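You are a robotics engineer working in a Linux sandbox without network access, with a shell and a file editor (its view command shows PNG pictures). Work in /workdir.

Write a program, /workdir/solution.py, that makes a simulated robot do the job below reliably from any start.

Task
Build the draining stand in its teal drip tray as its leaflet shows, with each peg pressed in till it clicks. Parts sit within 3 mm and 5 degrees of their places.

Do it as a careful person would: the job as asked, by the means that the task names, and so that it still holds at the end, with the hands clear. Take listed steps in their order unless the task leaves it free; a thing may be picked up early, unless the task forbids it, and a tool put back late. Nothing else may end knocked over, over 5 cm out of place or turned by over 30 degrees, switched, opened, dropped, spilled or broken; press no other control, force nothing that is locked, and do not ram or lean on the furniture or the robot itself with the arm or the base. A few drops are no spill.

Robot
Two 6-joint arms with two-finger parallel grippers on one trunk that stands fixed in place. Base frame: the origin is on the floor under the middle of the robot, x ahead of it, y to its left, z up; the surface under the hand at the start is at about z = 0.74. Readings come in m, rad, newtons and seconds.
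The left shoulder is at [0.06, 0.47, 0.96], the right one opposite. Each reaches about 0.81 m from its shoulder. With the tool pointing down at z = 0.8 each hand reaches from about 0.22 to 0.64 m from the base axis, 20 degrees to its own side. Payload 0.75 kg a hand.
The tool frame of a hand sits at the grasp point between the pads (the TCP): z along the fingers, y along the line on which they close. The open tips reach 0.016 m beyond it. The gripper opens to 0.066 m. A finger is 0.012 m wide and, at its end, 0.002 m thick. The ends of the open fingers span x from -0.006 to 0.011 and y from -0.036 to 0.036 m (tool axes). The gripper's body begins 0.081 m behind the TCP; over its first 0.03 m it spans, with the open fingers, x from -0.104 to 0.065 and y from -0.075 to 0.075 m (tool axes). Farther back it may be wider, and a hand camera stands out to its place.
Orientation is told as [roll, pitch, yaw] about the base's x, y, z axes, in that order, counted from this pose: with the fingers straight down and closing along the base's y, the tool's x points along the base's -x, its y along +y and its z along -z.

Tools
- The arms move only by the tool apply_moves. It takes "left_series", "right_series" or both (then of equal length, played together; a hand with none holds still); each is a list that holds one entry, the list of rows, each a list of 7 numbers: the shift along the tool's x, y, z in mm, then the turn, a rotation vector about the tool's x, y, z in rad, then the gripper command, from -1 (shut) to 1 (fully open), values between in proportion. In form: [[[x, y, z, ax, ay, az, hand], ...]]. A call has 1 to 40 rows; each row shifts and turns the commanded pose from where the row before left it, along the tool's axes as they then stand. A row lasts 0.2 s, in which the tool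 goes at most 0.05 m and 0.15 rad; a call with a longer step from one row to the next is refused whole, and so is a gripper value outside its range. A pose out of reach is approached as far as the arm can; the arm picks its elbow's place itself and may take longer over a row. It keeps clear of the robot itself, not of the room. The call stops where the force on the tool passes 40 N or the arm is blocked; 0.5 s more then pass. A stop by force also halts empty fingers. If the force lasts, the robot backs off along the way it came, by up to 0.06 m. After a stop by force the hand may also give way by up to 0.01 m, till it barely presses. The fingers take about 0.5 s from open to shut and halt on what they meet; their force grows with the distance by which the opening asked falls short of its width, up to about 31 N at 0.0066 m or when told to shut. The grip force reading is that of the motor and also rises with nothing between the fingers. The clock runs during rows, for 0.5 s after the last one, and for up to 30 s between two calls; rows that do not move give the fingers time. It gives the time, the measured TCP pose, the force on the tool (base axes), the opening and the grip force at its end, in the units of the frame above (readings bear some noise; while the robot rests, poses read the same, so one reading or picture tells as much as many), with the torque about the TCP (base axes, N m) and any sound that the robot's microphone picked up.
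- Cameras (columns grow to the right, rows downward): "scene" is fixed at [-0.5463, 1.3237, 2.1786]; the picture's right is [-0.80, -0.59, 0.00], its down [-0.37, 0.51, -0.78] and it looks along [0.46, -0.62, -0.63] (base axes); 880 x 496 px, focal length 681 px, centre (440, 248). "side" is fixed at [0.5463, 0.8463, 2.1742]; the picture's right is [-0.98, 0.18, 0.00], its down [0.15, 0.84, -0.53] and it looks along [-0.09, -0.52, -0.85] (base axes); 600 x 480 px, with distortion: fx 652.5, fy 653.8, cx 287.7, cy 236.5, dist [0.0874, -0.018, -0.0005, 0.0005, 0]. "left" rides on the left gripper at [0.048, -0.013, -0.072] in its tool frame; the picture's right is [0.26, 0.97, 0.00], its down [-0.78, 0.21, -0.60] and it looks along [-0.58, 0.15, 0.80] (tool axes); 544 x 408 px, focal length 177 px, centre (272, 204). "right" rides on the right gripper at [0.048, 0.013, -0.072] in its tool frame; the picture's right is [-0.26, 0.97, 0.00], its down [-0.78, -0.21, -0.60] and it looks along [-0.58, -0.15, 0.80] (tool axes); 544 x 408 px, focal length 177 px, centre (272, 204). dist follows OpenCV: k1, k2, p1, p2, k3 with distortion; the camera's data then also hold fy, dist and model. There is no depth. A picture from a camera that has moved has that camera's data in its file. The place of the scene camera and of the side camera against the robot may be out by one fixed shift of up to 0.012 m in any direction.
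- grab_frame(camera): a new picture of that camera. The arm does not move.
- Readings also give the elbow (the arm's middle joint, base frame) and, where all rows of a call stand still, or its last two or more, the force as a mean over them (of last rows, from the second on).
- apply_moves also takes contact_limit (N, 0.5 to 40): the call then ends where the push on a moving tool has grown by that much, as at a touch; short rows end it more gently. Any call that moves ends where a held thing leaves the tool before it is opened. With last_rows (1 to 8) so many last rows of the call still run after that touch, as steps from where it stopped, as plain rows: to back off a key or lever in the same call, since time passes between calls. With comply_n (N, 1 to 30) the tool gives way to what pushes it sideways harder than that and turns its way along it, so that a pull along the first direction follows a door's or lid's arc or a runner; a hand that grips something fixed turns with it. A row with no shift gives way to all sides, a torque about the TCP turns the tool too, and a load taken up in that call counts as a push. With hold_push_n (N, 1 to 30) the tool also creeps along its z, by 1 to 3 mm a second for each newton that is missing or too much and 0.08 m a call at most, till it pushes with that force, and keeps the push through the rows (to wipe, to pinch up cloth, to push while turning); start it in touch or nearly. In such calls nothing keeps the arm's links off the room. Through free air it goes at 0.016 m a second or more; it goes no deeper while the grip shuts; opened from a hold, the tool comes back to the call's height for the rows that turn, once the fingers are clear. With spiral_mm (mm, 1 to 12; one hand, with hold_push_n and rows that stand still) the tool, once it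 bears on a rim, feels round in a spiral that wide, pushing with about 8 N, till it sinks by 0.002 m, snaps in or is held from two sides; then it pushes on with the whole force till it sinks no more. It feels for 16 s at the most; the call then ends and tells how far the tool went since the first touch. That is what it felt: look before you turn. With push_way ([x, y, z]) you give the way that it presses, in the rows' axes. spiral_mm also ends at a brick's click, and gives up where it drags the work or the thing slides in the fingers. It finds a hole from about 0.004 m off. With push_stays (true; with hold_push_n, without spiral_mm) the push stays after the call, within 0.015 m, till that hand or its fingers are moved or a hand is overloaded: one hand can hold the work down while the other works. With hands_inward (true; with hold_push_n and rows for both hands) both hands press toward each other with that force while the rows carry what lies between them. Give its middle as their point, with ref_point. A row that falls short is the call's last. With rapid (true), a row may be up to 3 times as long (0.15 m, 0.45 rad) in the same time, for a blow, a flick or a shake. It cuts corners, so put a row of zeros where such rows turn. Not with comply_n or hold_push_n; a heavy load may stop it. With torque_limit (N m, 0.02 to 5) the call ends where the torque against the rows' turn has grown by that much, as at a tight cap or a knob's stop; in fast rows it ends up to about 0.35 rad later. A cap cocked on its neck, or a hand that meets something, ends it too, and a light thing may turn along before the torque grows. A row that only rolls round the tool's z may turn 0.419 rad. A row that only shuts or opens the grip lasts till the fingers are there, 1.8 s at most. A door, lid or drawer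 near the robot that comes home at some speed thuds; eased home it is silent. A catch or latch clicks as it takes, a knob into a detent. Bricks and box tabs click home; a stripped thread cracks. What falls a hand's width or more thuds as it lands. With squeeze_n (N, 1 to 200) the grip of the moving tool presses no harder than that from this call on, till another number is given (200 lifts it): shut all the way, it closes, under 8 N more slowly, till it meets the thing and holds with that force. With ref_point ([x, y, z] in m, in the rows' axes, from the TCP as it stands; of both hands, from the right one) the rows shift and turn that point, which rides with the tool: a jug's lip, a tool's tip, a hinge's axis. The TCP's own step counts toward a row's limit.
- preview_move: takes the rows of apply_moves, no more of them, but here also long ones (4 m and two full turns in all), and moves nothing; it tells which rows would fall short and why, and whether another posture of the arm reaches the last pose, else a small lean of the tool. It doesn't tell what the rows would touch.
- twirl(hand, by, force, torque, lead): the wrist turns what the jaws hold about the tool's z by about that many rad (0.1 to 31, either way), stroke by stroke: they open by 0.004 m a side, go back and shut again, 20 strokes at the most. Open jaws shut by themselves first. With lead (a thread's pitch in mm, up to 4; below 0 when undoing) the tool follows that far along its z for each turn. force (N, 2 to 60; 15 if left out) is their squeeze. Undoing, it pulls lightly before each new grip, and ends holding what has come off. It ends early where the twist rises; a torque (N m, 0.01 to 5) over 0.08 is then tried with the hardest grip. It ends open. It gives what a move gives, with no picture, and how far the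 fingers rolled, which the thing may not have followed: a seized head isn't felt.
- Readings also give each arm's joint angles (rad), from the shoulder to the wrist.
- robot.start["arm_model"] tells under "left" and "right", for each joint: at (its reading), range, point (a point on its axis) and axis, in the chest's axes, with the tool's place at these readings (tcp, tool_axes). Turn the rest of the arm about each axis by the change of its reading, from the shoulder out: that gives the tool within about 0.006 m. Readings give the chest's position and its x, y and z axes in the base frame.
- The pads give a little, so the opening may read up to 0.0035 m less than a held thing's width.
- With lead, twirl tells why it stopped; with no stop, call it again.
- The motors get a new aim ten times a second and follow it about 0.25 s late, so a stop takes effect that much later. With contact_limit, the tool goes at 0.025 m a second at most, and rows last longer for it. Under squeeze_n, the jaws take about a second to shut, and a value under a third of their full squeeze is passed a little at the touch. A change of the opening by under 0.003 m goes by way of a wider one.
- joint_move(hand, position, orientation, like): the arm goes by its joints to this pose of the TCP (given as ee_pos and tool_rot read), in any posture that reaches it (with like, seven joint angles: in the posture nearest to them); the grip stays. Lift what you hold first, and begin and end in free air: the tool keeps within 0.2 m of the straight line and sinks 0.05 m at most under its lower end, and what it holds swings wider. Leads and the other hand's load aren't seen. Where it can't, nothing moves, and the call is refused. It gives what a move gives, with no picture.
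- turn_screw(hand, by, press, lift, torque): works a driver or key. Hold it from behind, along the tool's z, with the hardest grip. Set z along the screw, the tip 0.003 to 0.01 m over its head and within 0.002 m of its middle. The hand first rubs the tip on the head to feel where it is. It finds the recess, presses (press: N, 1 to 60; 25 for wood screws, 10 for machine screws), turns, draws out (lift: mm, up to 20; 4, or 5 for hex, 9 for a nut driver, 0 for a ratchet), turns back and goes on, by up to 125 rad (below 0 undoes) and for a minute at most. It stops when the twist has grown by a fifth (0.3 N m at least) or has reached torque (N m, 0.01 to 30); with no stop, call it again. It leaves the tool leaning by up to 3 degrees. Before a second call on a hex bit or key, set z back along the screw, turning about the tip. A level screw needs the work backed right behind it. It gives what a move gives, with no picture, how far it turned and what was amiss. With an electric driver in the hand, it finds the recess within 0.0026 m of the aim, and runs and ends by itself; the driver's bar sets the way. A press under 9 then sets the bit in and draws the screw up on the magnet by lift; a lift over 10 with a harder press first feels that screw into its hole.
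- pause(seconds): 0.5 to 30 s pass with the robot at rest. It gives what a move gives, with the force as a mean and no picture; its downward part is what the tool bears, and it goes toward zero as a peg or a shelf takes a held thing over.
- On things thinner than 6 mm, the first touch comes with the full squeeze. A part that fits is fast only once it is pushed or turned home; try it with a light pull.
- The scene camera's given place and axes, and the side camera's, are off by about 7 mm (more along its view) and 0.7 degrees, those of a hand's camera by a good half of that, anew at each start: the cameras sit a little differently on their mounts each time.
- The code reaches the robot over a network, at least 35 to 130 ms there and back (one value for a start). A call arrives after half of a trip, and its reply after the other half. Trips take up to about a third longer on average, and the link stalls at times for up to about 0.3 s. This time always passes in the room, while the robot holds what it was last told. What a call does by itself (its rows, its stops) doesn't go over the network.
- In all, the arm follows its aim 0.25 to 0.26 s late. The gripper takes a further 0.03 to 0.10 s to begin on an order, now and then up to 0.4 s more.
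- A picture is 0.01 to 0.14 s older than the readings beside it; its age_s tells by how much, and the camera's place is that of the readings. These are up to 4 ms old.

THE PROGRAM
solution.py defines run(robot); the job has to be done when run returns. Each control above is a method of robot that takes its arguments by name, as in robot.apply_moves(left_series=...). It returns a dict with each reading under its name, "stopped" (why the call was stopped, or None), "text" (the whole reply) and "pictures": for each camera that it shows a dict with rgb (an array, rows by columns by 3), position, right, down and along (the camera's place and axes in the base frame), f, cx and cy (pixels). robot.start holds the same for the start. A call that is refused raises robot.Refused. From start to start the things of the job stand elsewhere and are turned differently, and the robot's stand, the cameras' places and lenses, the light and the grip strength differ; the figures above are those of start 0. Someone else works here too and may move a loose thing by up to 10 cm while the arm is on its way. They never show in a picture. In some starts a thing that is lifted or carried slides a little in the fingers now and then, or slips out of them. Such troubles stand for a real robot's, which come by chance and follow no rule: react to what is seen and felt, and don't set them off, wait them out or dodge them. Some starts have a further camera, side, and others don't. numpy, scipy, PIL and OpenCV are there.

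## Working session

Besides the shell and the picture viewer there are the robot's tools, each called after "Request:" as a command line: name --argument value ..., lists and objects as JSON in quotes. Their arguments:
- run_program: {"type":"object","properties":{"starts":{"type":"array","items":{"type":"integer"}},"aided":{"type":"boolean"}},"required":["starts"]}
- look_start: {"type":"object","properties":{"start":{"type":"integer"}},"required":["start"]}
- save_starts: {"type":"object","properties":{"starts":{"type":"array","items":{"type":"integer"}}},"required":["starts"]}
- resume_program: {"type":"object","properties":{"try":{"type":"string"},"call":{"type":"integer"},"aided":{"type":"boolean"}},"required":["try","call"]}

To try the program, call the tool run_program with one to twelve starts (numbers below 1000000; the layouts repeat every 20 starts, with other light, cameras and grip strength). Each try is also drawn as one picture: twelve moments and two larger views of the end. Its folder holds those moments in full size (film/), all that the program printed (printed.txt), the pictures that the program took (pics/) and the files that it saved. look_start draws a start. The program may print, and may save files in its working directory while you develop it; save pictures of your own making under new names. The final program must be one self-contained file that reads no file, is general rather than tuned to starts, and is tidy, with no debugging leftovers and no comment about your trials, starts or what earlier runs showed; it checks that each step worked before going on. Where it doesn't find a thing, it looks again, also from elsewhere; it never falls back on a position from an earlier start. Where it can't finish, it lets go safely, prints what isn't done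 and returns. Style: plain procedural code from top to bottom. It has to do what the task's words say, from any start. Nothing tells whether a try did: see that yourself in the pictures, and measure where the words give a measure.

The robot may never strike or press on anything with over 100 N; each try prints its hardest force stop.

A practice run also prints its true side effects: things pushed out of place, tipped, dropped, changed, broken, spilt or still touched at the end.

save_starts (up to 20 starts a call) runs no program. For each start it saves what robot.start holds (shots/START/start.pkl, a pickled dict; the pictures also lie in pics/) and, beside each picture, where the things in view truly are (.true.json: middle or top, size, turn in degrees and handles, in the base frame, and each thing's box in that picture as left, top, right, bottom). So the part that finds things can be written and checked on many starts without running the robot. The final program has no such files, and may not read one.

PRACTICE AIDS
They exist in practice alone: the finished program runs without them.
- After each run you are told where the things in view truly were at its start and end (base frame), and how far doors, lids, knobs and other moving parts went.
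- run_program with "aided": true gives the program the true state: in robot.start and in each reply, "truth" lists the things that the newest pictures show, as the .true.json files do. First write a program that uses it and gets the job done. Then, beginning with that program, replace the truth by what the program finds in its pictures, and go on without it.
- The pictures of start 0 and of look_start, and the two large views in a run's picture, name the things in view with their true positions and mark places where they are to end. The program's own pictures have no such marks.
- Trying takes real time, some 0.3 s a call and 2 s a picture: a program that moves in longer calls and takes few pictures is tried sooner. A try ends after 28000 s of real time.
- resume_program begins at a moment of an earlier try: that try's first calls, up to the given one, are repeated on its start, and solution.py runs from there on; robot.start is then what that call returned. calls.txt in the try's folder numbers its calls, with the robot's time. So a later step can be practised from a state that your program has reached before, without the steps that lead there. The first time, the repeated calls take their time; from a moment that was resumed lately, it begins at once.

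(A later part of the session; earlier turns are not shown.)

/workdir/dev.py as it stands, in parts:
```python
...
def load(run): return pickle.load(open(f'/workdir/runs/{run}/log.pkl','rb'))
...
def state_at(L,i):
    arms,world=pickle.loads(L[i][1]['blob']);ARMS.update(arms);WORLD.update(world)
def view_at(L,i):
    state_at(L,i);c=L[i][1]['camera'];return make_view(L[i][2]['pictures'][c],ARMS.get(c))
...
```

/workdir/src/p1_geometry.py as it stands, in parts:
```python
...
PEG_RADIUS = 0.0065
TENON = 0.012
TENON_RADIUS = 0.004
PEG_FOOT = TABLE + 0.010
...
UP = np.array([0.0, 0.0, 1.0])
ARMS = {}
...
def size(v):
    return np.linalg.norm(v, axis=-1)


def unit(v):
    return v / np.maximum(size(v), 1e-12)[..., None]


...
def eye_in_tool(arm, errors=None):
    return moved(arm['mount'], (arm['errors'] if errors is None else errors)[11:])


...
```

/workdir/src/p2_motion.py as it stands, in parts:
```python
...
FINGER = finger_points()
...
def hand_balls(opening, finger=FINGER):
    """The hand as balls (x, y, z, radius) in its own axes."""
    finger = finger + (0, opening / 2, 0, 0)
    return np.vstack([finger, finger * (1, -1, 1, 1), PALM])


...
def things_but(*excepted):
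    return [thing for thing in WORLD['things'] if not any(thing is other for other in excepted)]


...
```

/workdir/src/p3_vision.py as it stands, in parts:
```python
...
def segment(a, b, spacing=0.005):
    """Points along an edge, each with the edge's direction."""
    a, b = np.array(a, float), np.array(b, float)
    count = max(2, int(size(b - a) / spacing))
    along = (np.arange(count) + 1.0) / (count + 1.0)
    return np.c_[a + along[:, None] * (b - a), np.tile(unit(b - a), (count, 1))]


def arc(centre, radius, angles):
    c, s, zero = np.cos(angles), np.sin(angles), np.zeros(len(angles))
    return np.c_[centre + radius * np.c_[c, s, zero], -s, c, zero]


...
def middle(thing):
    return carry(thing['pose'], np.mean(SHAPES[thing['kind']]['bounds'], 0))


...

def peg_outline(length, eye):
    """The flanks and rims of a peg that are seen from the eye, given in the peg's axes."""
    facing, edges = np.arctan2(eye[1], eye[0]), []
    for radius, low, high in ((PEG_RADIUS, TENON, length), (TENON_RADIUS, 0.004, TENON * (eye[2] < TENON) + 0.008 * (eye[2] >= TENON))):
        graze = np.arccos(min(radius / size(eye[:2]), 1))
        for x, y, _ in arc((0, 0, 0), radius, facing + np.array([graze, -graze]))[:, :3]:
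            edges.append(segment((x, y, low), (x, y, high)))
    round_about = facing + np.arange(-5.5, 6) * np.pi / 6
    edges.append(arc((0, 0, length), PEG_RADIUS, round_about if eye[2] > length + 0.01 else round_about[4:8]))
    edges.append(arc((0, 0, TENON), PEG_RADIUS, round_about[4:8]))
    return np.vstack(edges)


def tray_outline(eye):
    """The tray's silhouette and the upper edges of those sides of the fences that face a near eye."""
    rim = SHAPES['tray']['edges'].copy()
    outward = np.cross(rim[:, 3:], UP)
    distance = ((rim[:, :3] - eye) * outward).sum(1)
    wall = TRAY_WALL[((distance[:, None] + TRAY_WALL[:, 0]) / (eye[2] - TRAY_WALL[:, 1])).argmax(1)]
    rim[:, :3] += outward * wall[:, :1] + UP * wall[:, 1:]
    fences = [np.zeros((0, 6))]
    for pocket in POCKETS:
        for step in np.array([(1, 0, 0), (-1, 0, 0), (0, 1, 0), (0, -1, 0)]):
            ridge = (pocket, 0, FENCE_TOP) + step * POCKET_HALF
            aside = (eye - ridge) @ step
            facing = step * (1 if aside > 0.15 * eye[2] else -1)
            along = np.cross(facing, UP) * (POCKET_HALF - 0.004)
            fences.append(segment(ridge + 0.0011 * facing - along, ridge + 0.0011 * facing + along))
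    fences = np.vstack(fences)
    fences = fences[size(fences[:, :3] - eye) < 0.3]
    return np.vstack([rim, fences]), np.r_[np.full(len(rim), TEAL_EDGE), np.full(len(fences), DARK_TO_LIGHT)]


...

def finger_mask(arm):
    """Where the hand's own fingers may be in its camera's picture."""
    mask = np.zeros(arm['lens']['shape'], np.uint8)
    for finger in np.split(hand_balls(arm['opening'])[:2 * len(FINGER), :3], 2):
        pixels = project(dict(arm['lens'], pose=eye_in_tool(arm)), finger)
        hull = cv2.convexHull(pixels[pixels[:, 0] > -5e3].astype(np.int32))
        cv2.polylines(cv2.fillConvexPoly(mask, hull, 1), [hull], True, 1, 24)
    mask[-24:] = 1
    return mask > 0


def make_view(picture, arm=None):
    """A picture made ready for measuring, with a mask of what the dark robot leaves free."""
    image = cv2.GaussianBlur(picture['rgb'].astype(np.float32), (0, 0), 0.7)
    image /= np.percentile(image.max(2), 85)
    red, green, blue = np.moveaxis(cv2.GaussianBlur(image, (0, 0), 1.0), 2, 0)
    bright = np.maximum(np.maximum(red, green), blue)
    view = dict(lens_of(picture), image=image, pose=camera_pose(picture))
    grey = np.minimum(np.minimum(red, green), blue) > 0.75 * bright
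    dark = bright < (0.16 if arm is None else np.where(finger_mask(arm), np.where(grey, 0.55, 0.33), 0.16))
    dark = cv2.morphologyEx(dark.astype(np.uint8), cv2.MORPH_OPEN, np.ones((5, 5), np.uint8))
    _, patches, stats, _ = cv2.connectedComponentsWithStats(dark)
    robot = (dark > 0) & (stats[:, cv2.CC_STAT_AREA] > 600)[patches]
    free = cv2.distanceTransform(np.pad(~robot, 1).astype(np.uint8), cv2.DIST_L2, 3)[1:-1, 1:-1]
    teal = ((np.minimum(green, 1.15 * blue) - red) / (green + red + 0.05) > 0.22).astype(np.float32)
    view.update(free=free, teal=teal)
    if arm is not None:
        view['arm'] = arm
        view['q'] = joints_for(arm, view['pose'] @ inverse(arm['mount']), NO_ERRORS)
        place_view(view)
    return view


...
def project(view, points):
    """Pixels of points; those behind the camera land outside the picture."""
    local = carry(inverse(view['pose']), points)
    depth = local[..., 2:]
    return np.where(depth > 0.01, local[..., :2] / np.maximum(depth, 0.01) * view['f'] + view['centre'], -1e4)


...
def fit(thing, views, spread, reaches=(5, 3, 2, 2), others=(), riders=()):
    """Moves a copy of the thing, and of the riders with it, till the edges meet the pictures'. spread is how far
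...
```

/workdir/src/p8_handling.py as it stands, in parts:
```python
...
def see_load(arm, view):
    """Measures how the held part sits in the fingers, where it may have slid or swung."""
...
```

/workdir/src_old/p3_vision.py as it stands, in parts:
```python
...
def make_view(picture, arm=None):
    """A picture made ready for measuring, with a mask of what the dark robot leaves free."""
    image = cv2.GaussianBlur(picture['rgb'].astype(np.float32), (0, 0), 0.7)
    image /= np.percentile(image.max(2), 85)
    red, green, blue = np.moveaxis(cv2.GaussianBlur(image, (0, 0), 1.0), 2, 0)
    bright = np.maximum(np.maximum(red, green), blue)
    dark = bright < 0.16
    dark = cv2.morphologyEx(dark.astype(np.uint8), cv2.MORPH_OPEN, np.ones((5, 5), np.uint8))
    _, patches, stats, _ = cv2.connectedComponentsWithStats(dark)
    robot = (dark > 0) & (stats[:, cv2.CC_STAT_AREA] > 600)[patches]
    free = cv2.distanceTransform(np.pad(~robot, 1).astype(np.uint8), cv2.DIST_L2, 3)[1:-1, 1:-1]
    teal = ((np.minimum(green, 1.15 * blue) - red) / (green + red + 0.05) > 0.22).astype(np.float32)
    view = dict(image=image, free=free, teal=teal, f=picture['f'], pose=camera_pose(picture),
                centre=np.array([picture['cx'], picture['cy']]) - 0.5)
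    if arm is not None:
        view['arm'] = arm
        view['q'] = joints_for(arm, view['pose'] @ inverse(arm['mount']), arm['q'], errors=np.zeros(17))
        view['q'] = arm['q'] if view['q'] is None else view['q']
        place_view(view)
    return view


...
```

View /workdir/v/a.png

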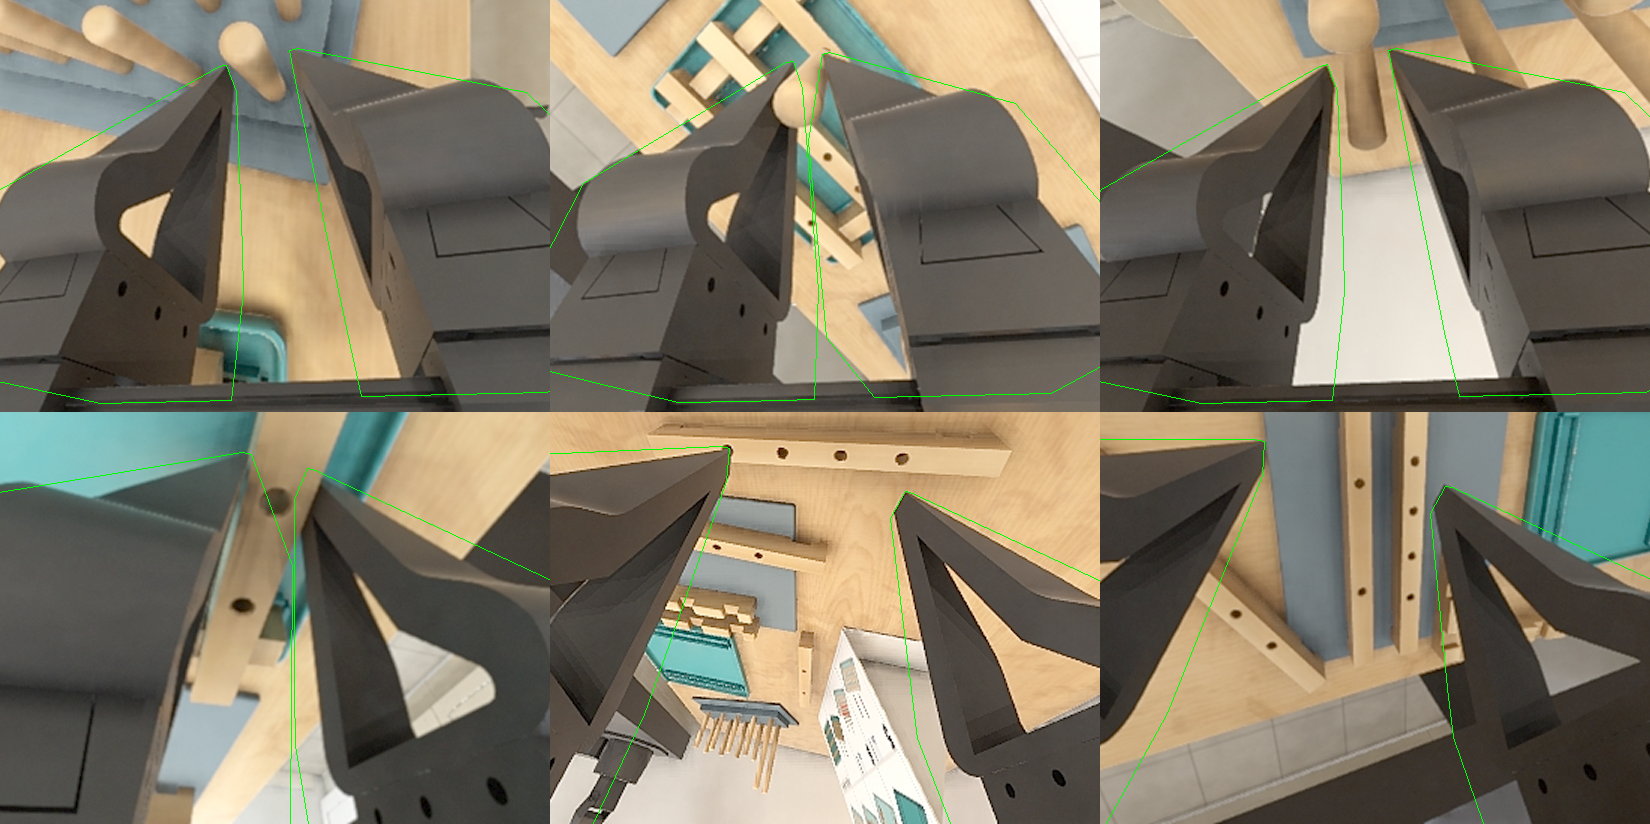

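```bash
cd /workdir && cp -r src src_ctx6 && python3 - <<'EOF'
import re
p='src/p3_vision.py';s=open(p).read()
a=s.index('def peg_outline');b=s.index('def tray_outline')
s=s[:a]+'''def peg_outline(length, eye):
    """The flanks, the rounded head and the shoulder of a peg as seen from the eye, given in the peg's axes."""
    facing, edges = np.arctan2(eye[1], eye[0]), []
    for radius, low, high in ((PEG_RADIUS, TENON, length - ROUNDING), (TENON_RADIUS, 0.002, 0.008)):
        graze = np.arccos(min(radius / size(eye[:2]), 1))
        for x, y, _ in arc((0, 0, 0), radius, facing + np.array([graze, -graze]))[:, :3]:
            edges.append(segment((x, y, low), (x, y, high)))
    angles = np.arange(-7.5, 8) * np.pi / 8
    head = arc((0, 0, length - ROUNDING), PEG_RADIUS - ROUNDING, facing + angles)
    outward, toward = np.cross(head[:, 3:], UP), unit(eye - head[:, :3])
    slant = np.arctan(-(outward * toward).sum(1) / toward[:, 2])
    shown = np.where(slant > 0, np.abs(np.cos(angles)) + np.abs(toward[:, 2]) > 0.7, toward[:, 2] > 0.6)
    slant = np.where(slant > 0, slant, np.pi / 4)[:, None]
    head[:, :3] += ROUNDING * (np.cos(slant) * outward + np.sin(slant) * UP)
    return np.vstack([*edges, head[shown], arc((0, 0, TENON), PEG_RADIUS, facing + angles[5:11])])


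'''+s[b:]
a=s.index('def finger_mask');b=s.index('def make_view')
s=s[:a]+'''def finger_mask(arm, margin):
    """Where the hand's own fingers may be in its camera's picture, with a margin of some pixels."""
    mask = np.zeros(arm['lens']['shape'], np.uint8)
    opening = arm['width'] if arm['load'] else arm['opening']
    for finger in np.split(hand_balls(opening)[:2 * len(FINGER), :3], 2):
        pixels = project(dict(arm['lens'], pose=eye_in_tool(arm)), finger)
        hull = cv2.convexHull(pixels[pixels[:, 0] > -5e3].astype(np.int32))
        cv2.polylines(cv2.fillConvexPoly(mask, hull, 1), [hull], True, 1, 2 * margin)
    mask[-24:] = 1
    return mask > 0


'''+s[b:]
s=s.replace('''    grey = np.minimum(np.minimum(red, green), blue) > 0.75 * bright
    dark = bright < (0.16 if arm is None else np.where(finger_mask(arm), np.where(grey, 0.55, 0.33), 0.16))
''','''    dark = bright < 0.16
    if arm is not None:
        grey = np.minimum(np.minimum(red, green), blue) > 0.75 * bright
        dark |= finger_mask(arm, 12) & grey & (blue < 1.1 * red) & (bright < 0.4)
        dark |= finger_mask(arm, 2) & (blue > 0.62 * red) & (bright < np.where(grey & (blue < 1.15 * red), 0.6, 0.25))
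''')
open(p,'w').write(s)
p='src/p1_geometry.py';s=open(p).read()
s=s.replace("TENON = 0.012\n","ROUNDING = 0.002\nTENON = 0.012\n")
open(p,'w').write(s)
p='src/p6_looking.py';s=open(p).read()
s=s.replace("finger_mask(arm)","finger_mask(arm, 12)")
open(p,'w').write(s)
EOF
cat > t33.py <<'EOF'
from dev import *
import dev
# in-hand fits against truth
def note(*a): pass
dev.note=note
for run in ('039_start0','038_start0','037_start0'):
    L=load(run)
    for i,(n,k,r) in enumerate(L):
        if n!='grab_frame' or 'truth' not in r: continue
        state_at(L,i);arm=ARMS[k['camera']]
        if not arm['load']: continue
        ld=arm['load'];row=[]
        for c in (0.0005,0.001,0.002,0.003):
            dev.ROUNDING=c
            v=view_at(L,i);arm=ARMS[k['camera']];ld=arm['load']
            t=min([t for t in r['truth'] if t['name']==ld['kind']],key=lambda t:size(t['centre']-middle(ld)))
            try:
                for _ in range(3): see_load(arm,v)
            except Trouble: row.append('   fail'); continue
            f=fit(ld,[v],np.full(6,1e-6),(2,),things_but(ld))
            row.append('%s %.2f %d'%(np.round((middle(ld)-t['centre'])*1000,1),f['met'],f['marks']))
        print(run[:3],i,ld['kind'][:5],'lean %.0f'%np.degrees(np.arcsin(arm['hold'][0,2])),*row,sep=' | ')
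EOF
python3 t33.py | awk 'NR%2==0' | head -40
```

```text
039 | 14 | long  | lean 22 | [ 2.9 -2.9 -2. ] 0.65 63 | [ 3.  -3.  -2.4] 0.70 63 | [ 2.3 -3.  -1.5] 0.72 63 | [ 2.3 -3.  -0.6] 0.69 60
039 | 21 | long  | lean 22 | [ 1.5 -5.   0.3] 0.68 53 | [ 1.9 -5.   1.3] 0.66 53 | [ 2.4 -3.5 -0.7] 0.66 63 | [ 2.4 -3.5 -0.4] 0.70 60
039 | 35 | long  | lean 16 | [ 3.1 -2.8 -1.8] 0.83 58 | [ 3.1 -2.8 -1.2] 0.81 58 | [ 3.1 -2.9 -0.7] 0.79 58 | [ 3.1 -2.8 -2.2] 0.75 61
039 | 51 | short | lean -21 | [ 1.8 -3.8 -1.1] 0.94 31 | [ 1.7 -3.8 -0.8] 0.90 31 | [ 2.7 -2.9 -1.5] 0.91 32 | [ 1.9 -3.6 -0.4] 0.91 32
039 | 59 | short | lean -20 | [ 1.7 -4.3  2. ] 0.91 30 | [ 1.7 -4.3  2.2] 0.92 30 | [ 1.6 -4.3 -0.5] 0.88 32 | [ 1.7 -4.3 -0.2] 0.91 32
038 | 11 | short | lean 20 | [ 0.5 -3.  -1.2] 0.77 25 | [ 0.5 -3.  -0.8] 0.77 25 | [ 0.6 -2.8 -0.8] 0.80 26 | [ 0.5 -3.2  0.9] 0.76 26
038 | 16 | short | lean 19 | [ 2.3 -3.2 -1. ] 0.64 49 | [ 1.2 -3.  -3. ] 0.74 50 | [  1.9  -3.3 -10.1] 0.64 48 | [ 1.7 -3.1 -5.9] 0.61 48
038 | 32 | short | lean 22 | [ 1.3 -2.8 -2.4] 0.71 46 | [ 1.4 -2.9 -1.8] 0.73 46 | [ 1.5 -2.9 -1.3] 0.71 46 | [ 0.9 -2.9 -5.2] 0.62 44
038 | 37 | short | lean 21 | [ 2.  -2.6 -0.7] 0.70 50 | [ 1.9 -2.6 -1.4] 0.76 50 | [ 1.9 -2.6 -2.2] 0.72 50 | [ 2.2 -2.7 -1.5] 0.63 53
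038 | 52 | short | lean 21 | [ 2.3 -2.8 -2.9] 0.77 50 | [ 2.4 -2.8 -2.1] 0.79 50 | [ 2.5 -2.9 -0.7] 0.75 50 | [ 2.5 -2.9 -0.6] 0.71 51
038 | 61 | short | lean 18 | [ 2.4 -3.3 -2.2] 0.66 49 | [ 2.4 -3.3 -1.6] 0.68 49 | [ 2.6 -3.4 -1. ] 0.68 49 | [ 0.9 -3.4 -8.1] 0.68 49
038 | 73 | short | lean 20 | [ 2.6 -2.3 -1.9] 0.73 49 | [ 2.7 -2.3 -1.5] 0.75 49 | [ 2.5 -2.4  0.2] 0.77 49 | [ 3.2 -2.5  0.4] 0.70 49
038 | 85 | short | lean 20 | [ 2.6 -3.4 -2.3] 0.88 43 | [ 2.6 -3.4 -1.6] 0.91 43 | [ 2.7 -3.4 -1. ] 0.91 43 | [ 2.6 -3.4 -4.9] 0.78 48
038 | 91 | short | lean 18 | [ 2.5 -3.4 -2. ] 0.76 49 | [ 2.6 -3.4 -1.1] 0.80 50 | [ 2.7 -3.3 -0.1] 0.81 50 | [ 2.8 -3.3 -4.3] 0.71 51
038 | 102 | short | lean 18 | [ 2.4 -2.7 -2.1] 0.78 50 | [ 2.3 -2.8 -1.4] 0.79 50 | [ 2.4 -2.8 -0.5] 0.73 50 | [ 2.4 -2.7 -0.2] 0.75 50
038 | 112 | short | lean 18 | [ 2.1 -2.1 -2.4] 0.86 44 | [ 2.1 -2.1 -1.8] 0.86 44 | [ 2.1 -2.1 -1.1] 0.80 44 | [ 2.1 -2.1 -2.8] 0.77 47
038 | 125 | short | lean 18 | [ 2.9 -2.9 -0.9] 0.77 39 | [ 2.8 -2.9 -0.4] 0.79 39 | [ 2.9 -2.9  0.5] 0.76 39 | [ 2.8 -2.9 -2.8] 0.70 42
038 | 130 | short | lean 17 | [ 2.2 -2.1 -1.5] 0.80 49 | [ 1.9 -2.5 -0.5] 0.76 49 | [ 2.  -2.5 -0.6] 0.78 50 | [ 2.1 -2.2 -4. ] 0.75 48
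038 | 145 | short | lean 19 | [ 1.4 -2.3 -2.3] 0.77 50 | [ 1.5 -2.3 -1.9] 0.81 50 | [ 1.7 -2.4 -0.5] 0.83 50 | [ 1.7 -2.4 -0.7] 0.75 50
038 | 159 | short | lean 18 | [ 2.8 -2.9 -1.6] 0.91 32 | [ 2.8 -2.9 -1.3] 0.91 32 | [ 2.8 -2.9 -0.1] 0.87 31 | [ 2.9 -2.8 -3.6] 0.80 35
038 | 164 | short | lean 19 | [ 1.7 -2.1 -2.2] 0.68 49 | [ 1.7 -2.1 -1.8] 0.76 49 | [ 1.9 -2.2 -0.9] 0.74 49 | [ 1.5 -2.  -4. ] 0.65 54
038 | 178 | short | lean 16 | [ 2.  -3.7 -1.7] 0.91 43 | [ 2.1 -3.7 -1.4] 0.89 46 | [ 2.  -3.6 -1. ] 0.86 49 | [ 1.9 -3.8 -4.6] 0.82 47
038 | 186 | short | lean 17 | [ 1.  -4.3 -1.7] 0.86 46 | [ 1.  -4.3 -1.2] 0.85 49 | [ 1.1 -4.2 -0.4] 0.84 49 | [ 0.7 -4.5 -4.5] 0.85 47
037 | 12 | long  | lean -1 | [ 1.2 -2.  -3.1] 0.93 42 | [ 1.2 -2.1 -2.8] 0.93 42 | [ 1.2 -2.2 -2.3] 0.98 42 | [ 1.2 -2.1 -2.1] 0.98 42
037 | 17 | long  | lean -0 | [ 2.2 -3.7 -1.1] 0.86 42 | [ 2.2 -3.8 -0.9] 0.90 40 | [ 2.3 -3.8 -0.7] 0.91 40 | [ 2.7 -4.2 -0.8] 0.90 39
037 | 27 | long  | lean -0 | [ 1.7 -4.  -1.1] 0.80 44 | [ 1.7 -4.  -0.9] 0.80 44 | [ 1.8 -4.  -0.6] 0.84 42 | [ 1.9 -4.1 -0.3] 0.84 42
037 | 35 | long  | lean -0 | [ 1.8 -3.3 -0.4] 0.87 44 | [ 1.8 -3.3 -0.2] 0.86 44 | [ 1.9 -3.4 -0. ] 0.90 42 | [ 2.1 -3.6  0.2] 0.90 42
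037 | 41 | long  | lean 1 | [ 1.1 -4.2 -0.5] 0.81 47 | [ 1.1 -4.2 -0.3] 0.83 47 | [ 1.2 -4.2  1.2] 0.78 51 | [ 1.2 -4.2  1.6] 0.81 49
```

```bash
cd /workdir && grep -n "ROUNDING" src/*.py | head && grep -n "finger_mask" src/*.py && cat t11.py && cat t14.py && cat lst.py
```

```text
src/p1_geometry.py:35:ROUNDING = 0.002
src/p3_vision.py:99:    for radius, low, high in ((PEG_RADIUS, TENON, length - ROUNDING), (TENON_RADIUS, 0.002, 0.008)):
src/p3_vision.py:104:    head = arc((0, 0, length - ROUNDING), PEG_RADIUS - ROUNDING, facing + angles)
src/p3_vision.py:109:    head[:, :3] += ROUNDING * (np.cos(slant) * outward + np.sin(slant) * UP)
src/p3_vision.py:151:def finger_mask(arm, margin):
src/p3_vision.py:173:        dark |= finger_mask(arm, 12) & grey & (blue < 1.1 * red) & (bright < 0.4)
src/p3_vision.py:174:        dark |= finger_mask(arm, 2) & (blue > 0.62 * red) & (bright < np.where(grey & (blue < 1.15 * red), 0.6, 0.25))
src/p6_looking.py:23:    free = cv2.erode(np.pad(~finger_mask(arm, 12), 1).astype(np.float32), np.ones((15, 15)))[1:-1, 1:-1]
from dev import *
import dev
if len(sys.argv)!=2: dev.note=lambda *a:0
for run in sys.argv[1:] or SURVEYS:
    V=replay(load(run));T=truth(int(run.split('start')[1]));t0=time.time()
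    tray=V[-1]['state']['things'][0]
    lf=find_leaflet(V);t1=time.time()
    pegs=find_standing_pegs(V,['long peg']*2+['short peg']*8,[]);t2=time.time()
    bars=find_lying(V,['bearer']*2+['plate rail']*2+['cup rail'],[lf]);t3=time.time()
    print(run,'leaflet',lf['pose'][:2,3],np.round([np.degrees(heading(lf['pose'])),lf['met']],2),np.round([t1-t0,t2-t1,t3-t2],1))
    out=[]
    for p in bars+pegs:
        t=min(T,key=lambda t:size(middle(p)-t['centre']));e=(middle(p)-t['centre'])*1000
        ok=p['kind'] in t['name'] and size(e)<10
        if p['kind'] in BARS: print('   ',p['kind'],ok,e.round(1),'met %.2f'%p['met'],'tilt %.0f'%np.degrees(np.arccos(p['pose'][2,2])),t['tilt'])
        else: out.append('%s%.2f%s'%(p['kind'][0],p['met'],'' if ok else '!!'))
    print('   ',len(bars),len(pegs),*out)
    pickle.dump(dict(tray=tray,leaflet=lf,pegs=pegs,bars=bars),open(f'v/w_{run}.pkl','wb'))
from dev import *
import pickle
def world(s):
    st=pickle.load(open(f'shots/{s}/start.pkl','rb'))
    for h in HANDS: ARMS[h]=new_arm(st,h)
    th=[]
    for t in truth(s):
        k=[k for k in SHAPES if k in t['name']]
        if not k: continue
        k=k[0];c=np.array(t['centre']);y=np.radians(t.get('turn',t.get('yaw',0)))
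        if any(o['kind']==k and size(middle(o)-c)<0.005 for o in th): continue
        if k=='tray': T=flat_pose(c[0],c[1],TABLE,y)
        elif k in PEGS: T=pose((c[0],c[1],PEG_FOOT))
        elif k in BARS: T=flat_pose(*c,y)@pose(turn=spin(0,np.pi/2*(t['tilt']>45)))@pose((0,0,0.003*(0<t['tilt']<45)))
        else: continue
        th.append(dict(kind=k,pose=T))
    tray=[t for t in th if t['kind']=='tray'][0]
    if tray['pose'][:3,1]@(tray['pose'][:3,3]-ARMS['right']['shoulder'])<0: tray['pose']=tray['pose']@pose(turn=spin(2,np.pi))
    th.append(dict(kind='leaflet',pose=flat_pose(max(0.62,corners(tray)[:,0].max()+0.03),0,TABLE,0)@pose(turn=spin(1,0.46))))
    WORLD.update(things=th,tray=tray,chance=np.random.default_rng(0))
    return tray
SL=[('bearer',flat_pose(p,0,0.017,np.pi/2)) for p in POCKETS]+[(k,flat_pose(0,l,0.029,0)) for k,l in zip(('plate rail','plate rail','cup rail'),LANES)]
SL+=[('long peg',pose((x,LANES[2],0.027))) for x in BARS['cup rail']['holes']]+[('short peg',pose((x,l,0.027))) for l in LANES[1::-1] for x in BARS['plate rail']['holes']]
if __name__=='__main__':
  print({k:len(g) for k,g in GRIPS.items()})
  for s in map(int,sys.argv[1:]):
    tray=world(s);done=set();out=[];t0=time.time()
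    while len(done)<len(SL):
        kind=SL[min(set(range(15))-done)][0]
        tg={i:tray['pose']@T for i,(k,T) in enumerate(SL) if k==kind and i not in done}
        parts=[t for t in WORLD['things'] if t['kind']==kind and 'seat' not in t]
        if kind in PEGS: tg=dict([min(tg.items())]);parts=sorted(parts,key=lambda t:t['pose'][0,3])[:2]
        pl=plan_pick(parts,tg)
        if pl is None: out.append(kind+' NONE');part=parts[0];n=min(tg)
        else:
            c,part,n,arm,tool,w=pl
            G=np.array([(inverse(part['pose'])@tool,w,0)],GRIP)
            cc,f=rate_onward(arm,part,G,tg[n],2 if c>6 else 1)
            g=G['pose'][0];ln=np.degrees(np.arccos(-g[2,2]))
            out.append('%s%d:%s%s %.1f(%d,%d)'%(kind[0],n,arm['hand'][0].upper(),'>' if f[0] else '',c,ln,g[0,3]*1000 if kind in BARS else (PEGS[kind]-g[2,3])*1000))
        part.update(pose=tg[n],seat=1);done.add(n)
    print(s,'%.0fs'%(time.time()-t0),' '.join(out),flush=True)
import json,glob,pickle,sys
for s in range(20):
    th={}
    for f in glob.glob(f'shots/{s}/pics/*.true.json'):
        for t in json.load(open(f))['things']:
            th[(t['name'],tuple(t['centre']))]=t
    d=pickle.load(open(f'shots/{s}/start.pkl','rb'))
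    print('---',s,list(d['pictures']),d['left_ee_pos'],d['right_ee_pos'],d['chest position'],d['arm_model']['left']['point'][1])
    pegs=[]
    for k in sorted(th):
        t=th[k]
        if 'peg' in t['name'] and t['tilt']==0: pegs.append(t); continue
        print('  ',t['name'],t['centre'],t['size'],t['yaw'],t['tilt'],t['foot_top_z'],{a:b for a,b in t.items() if a not in('name','centre','size','yaw','tilt','foot_top_z','box')})
    print('   pegs',len(pegs),[(t['name'][0],*t['centre'][:2]) for t in pegs],pegs[0]['foot_top_z'],pegs[-1]['foot_top_z'])
```

```bash
cd /workdir && df -h . | tail -1 && du -sh runs && ls runs/013_start0 runs/013_start0/pics | head -24 | tr '\n' ' ' && python3 - <<'EOF'
from dev import *
L=load('013_start0')
pics=[(i,k['camera'],r['pictures'][k['camera']]) for i,(n,k,r) in enumerate(L) if n=='grab_frame']
fs=sorted(glob.glob('runs/013_start0/pics/*.png'));print(len(pics),len(fs),fs[:6],[p[:2] for p in pics[:3]])
import os
print(os.path.getsize(fs[5]))
for f in fs[:8]:
    im=cv2.imread(f)[...,::-1];print(f,[np.array_equal(im,p[2]['rgb']) for p in pics[:4]])
EOF
head -5 runs/013_start0/calls.txt
```

```text
/dev/vda        252G  2.9G   79G   4% /
1.2G	runs
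runs/013_start0: calls.txt film film.png log.pkl pics printed.txt solution.py  runs/013_start0/pics: 124_left.json 124_left.png 126_left.json 126_left.png 128_left.json 128_left.png 130_left.json 130_left.png 132_left.json 132_left.png 134_left.json 134_left.png 138_left.json 138_left.png 34 34 ['runs/013_start0/pics/124_left.png', 'runs/013_start0/pics/126_left.png', 'runs/013_start0/pics/128_left.png', 'runs/013_start0/pics/130_left.png', 'runs/013_start0/pics/132_left.png', 'runs/013_start0/pics/134_left.png'] [(1, 'left'), (3, 'left'), (5, 'left')]
257580
runs/013_start0/pics/124_left.png [True, False, False, False]
runs/013_start0/pics/126_left.png [False, True, False, False]
runs/013_start0/pics/128_left.png [False, False, True, False]
runs/013_start0/pics/130_left.png [False, False, False, True]
runs/013_start0/pics/132_left.png [False, False, False, False]
runs/013_start0/pics/134_left.png [False, False, False, False]
runs/013_start0/pics/138_left.png [False, False, False, False]
runs/013_start0/pics/141_left.png [False, False, False, False]
1 2.6 s apply_moves
2 6.2 s apply_moves
3 6.3 s grab_frame
4 9.2 s apply_moves
5 9.3 s grab_frame
```

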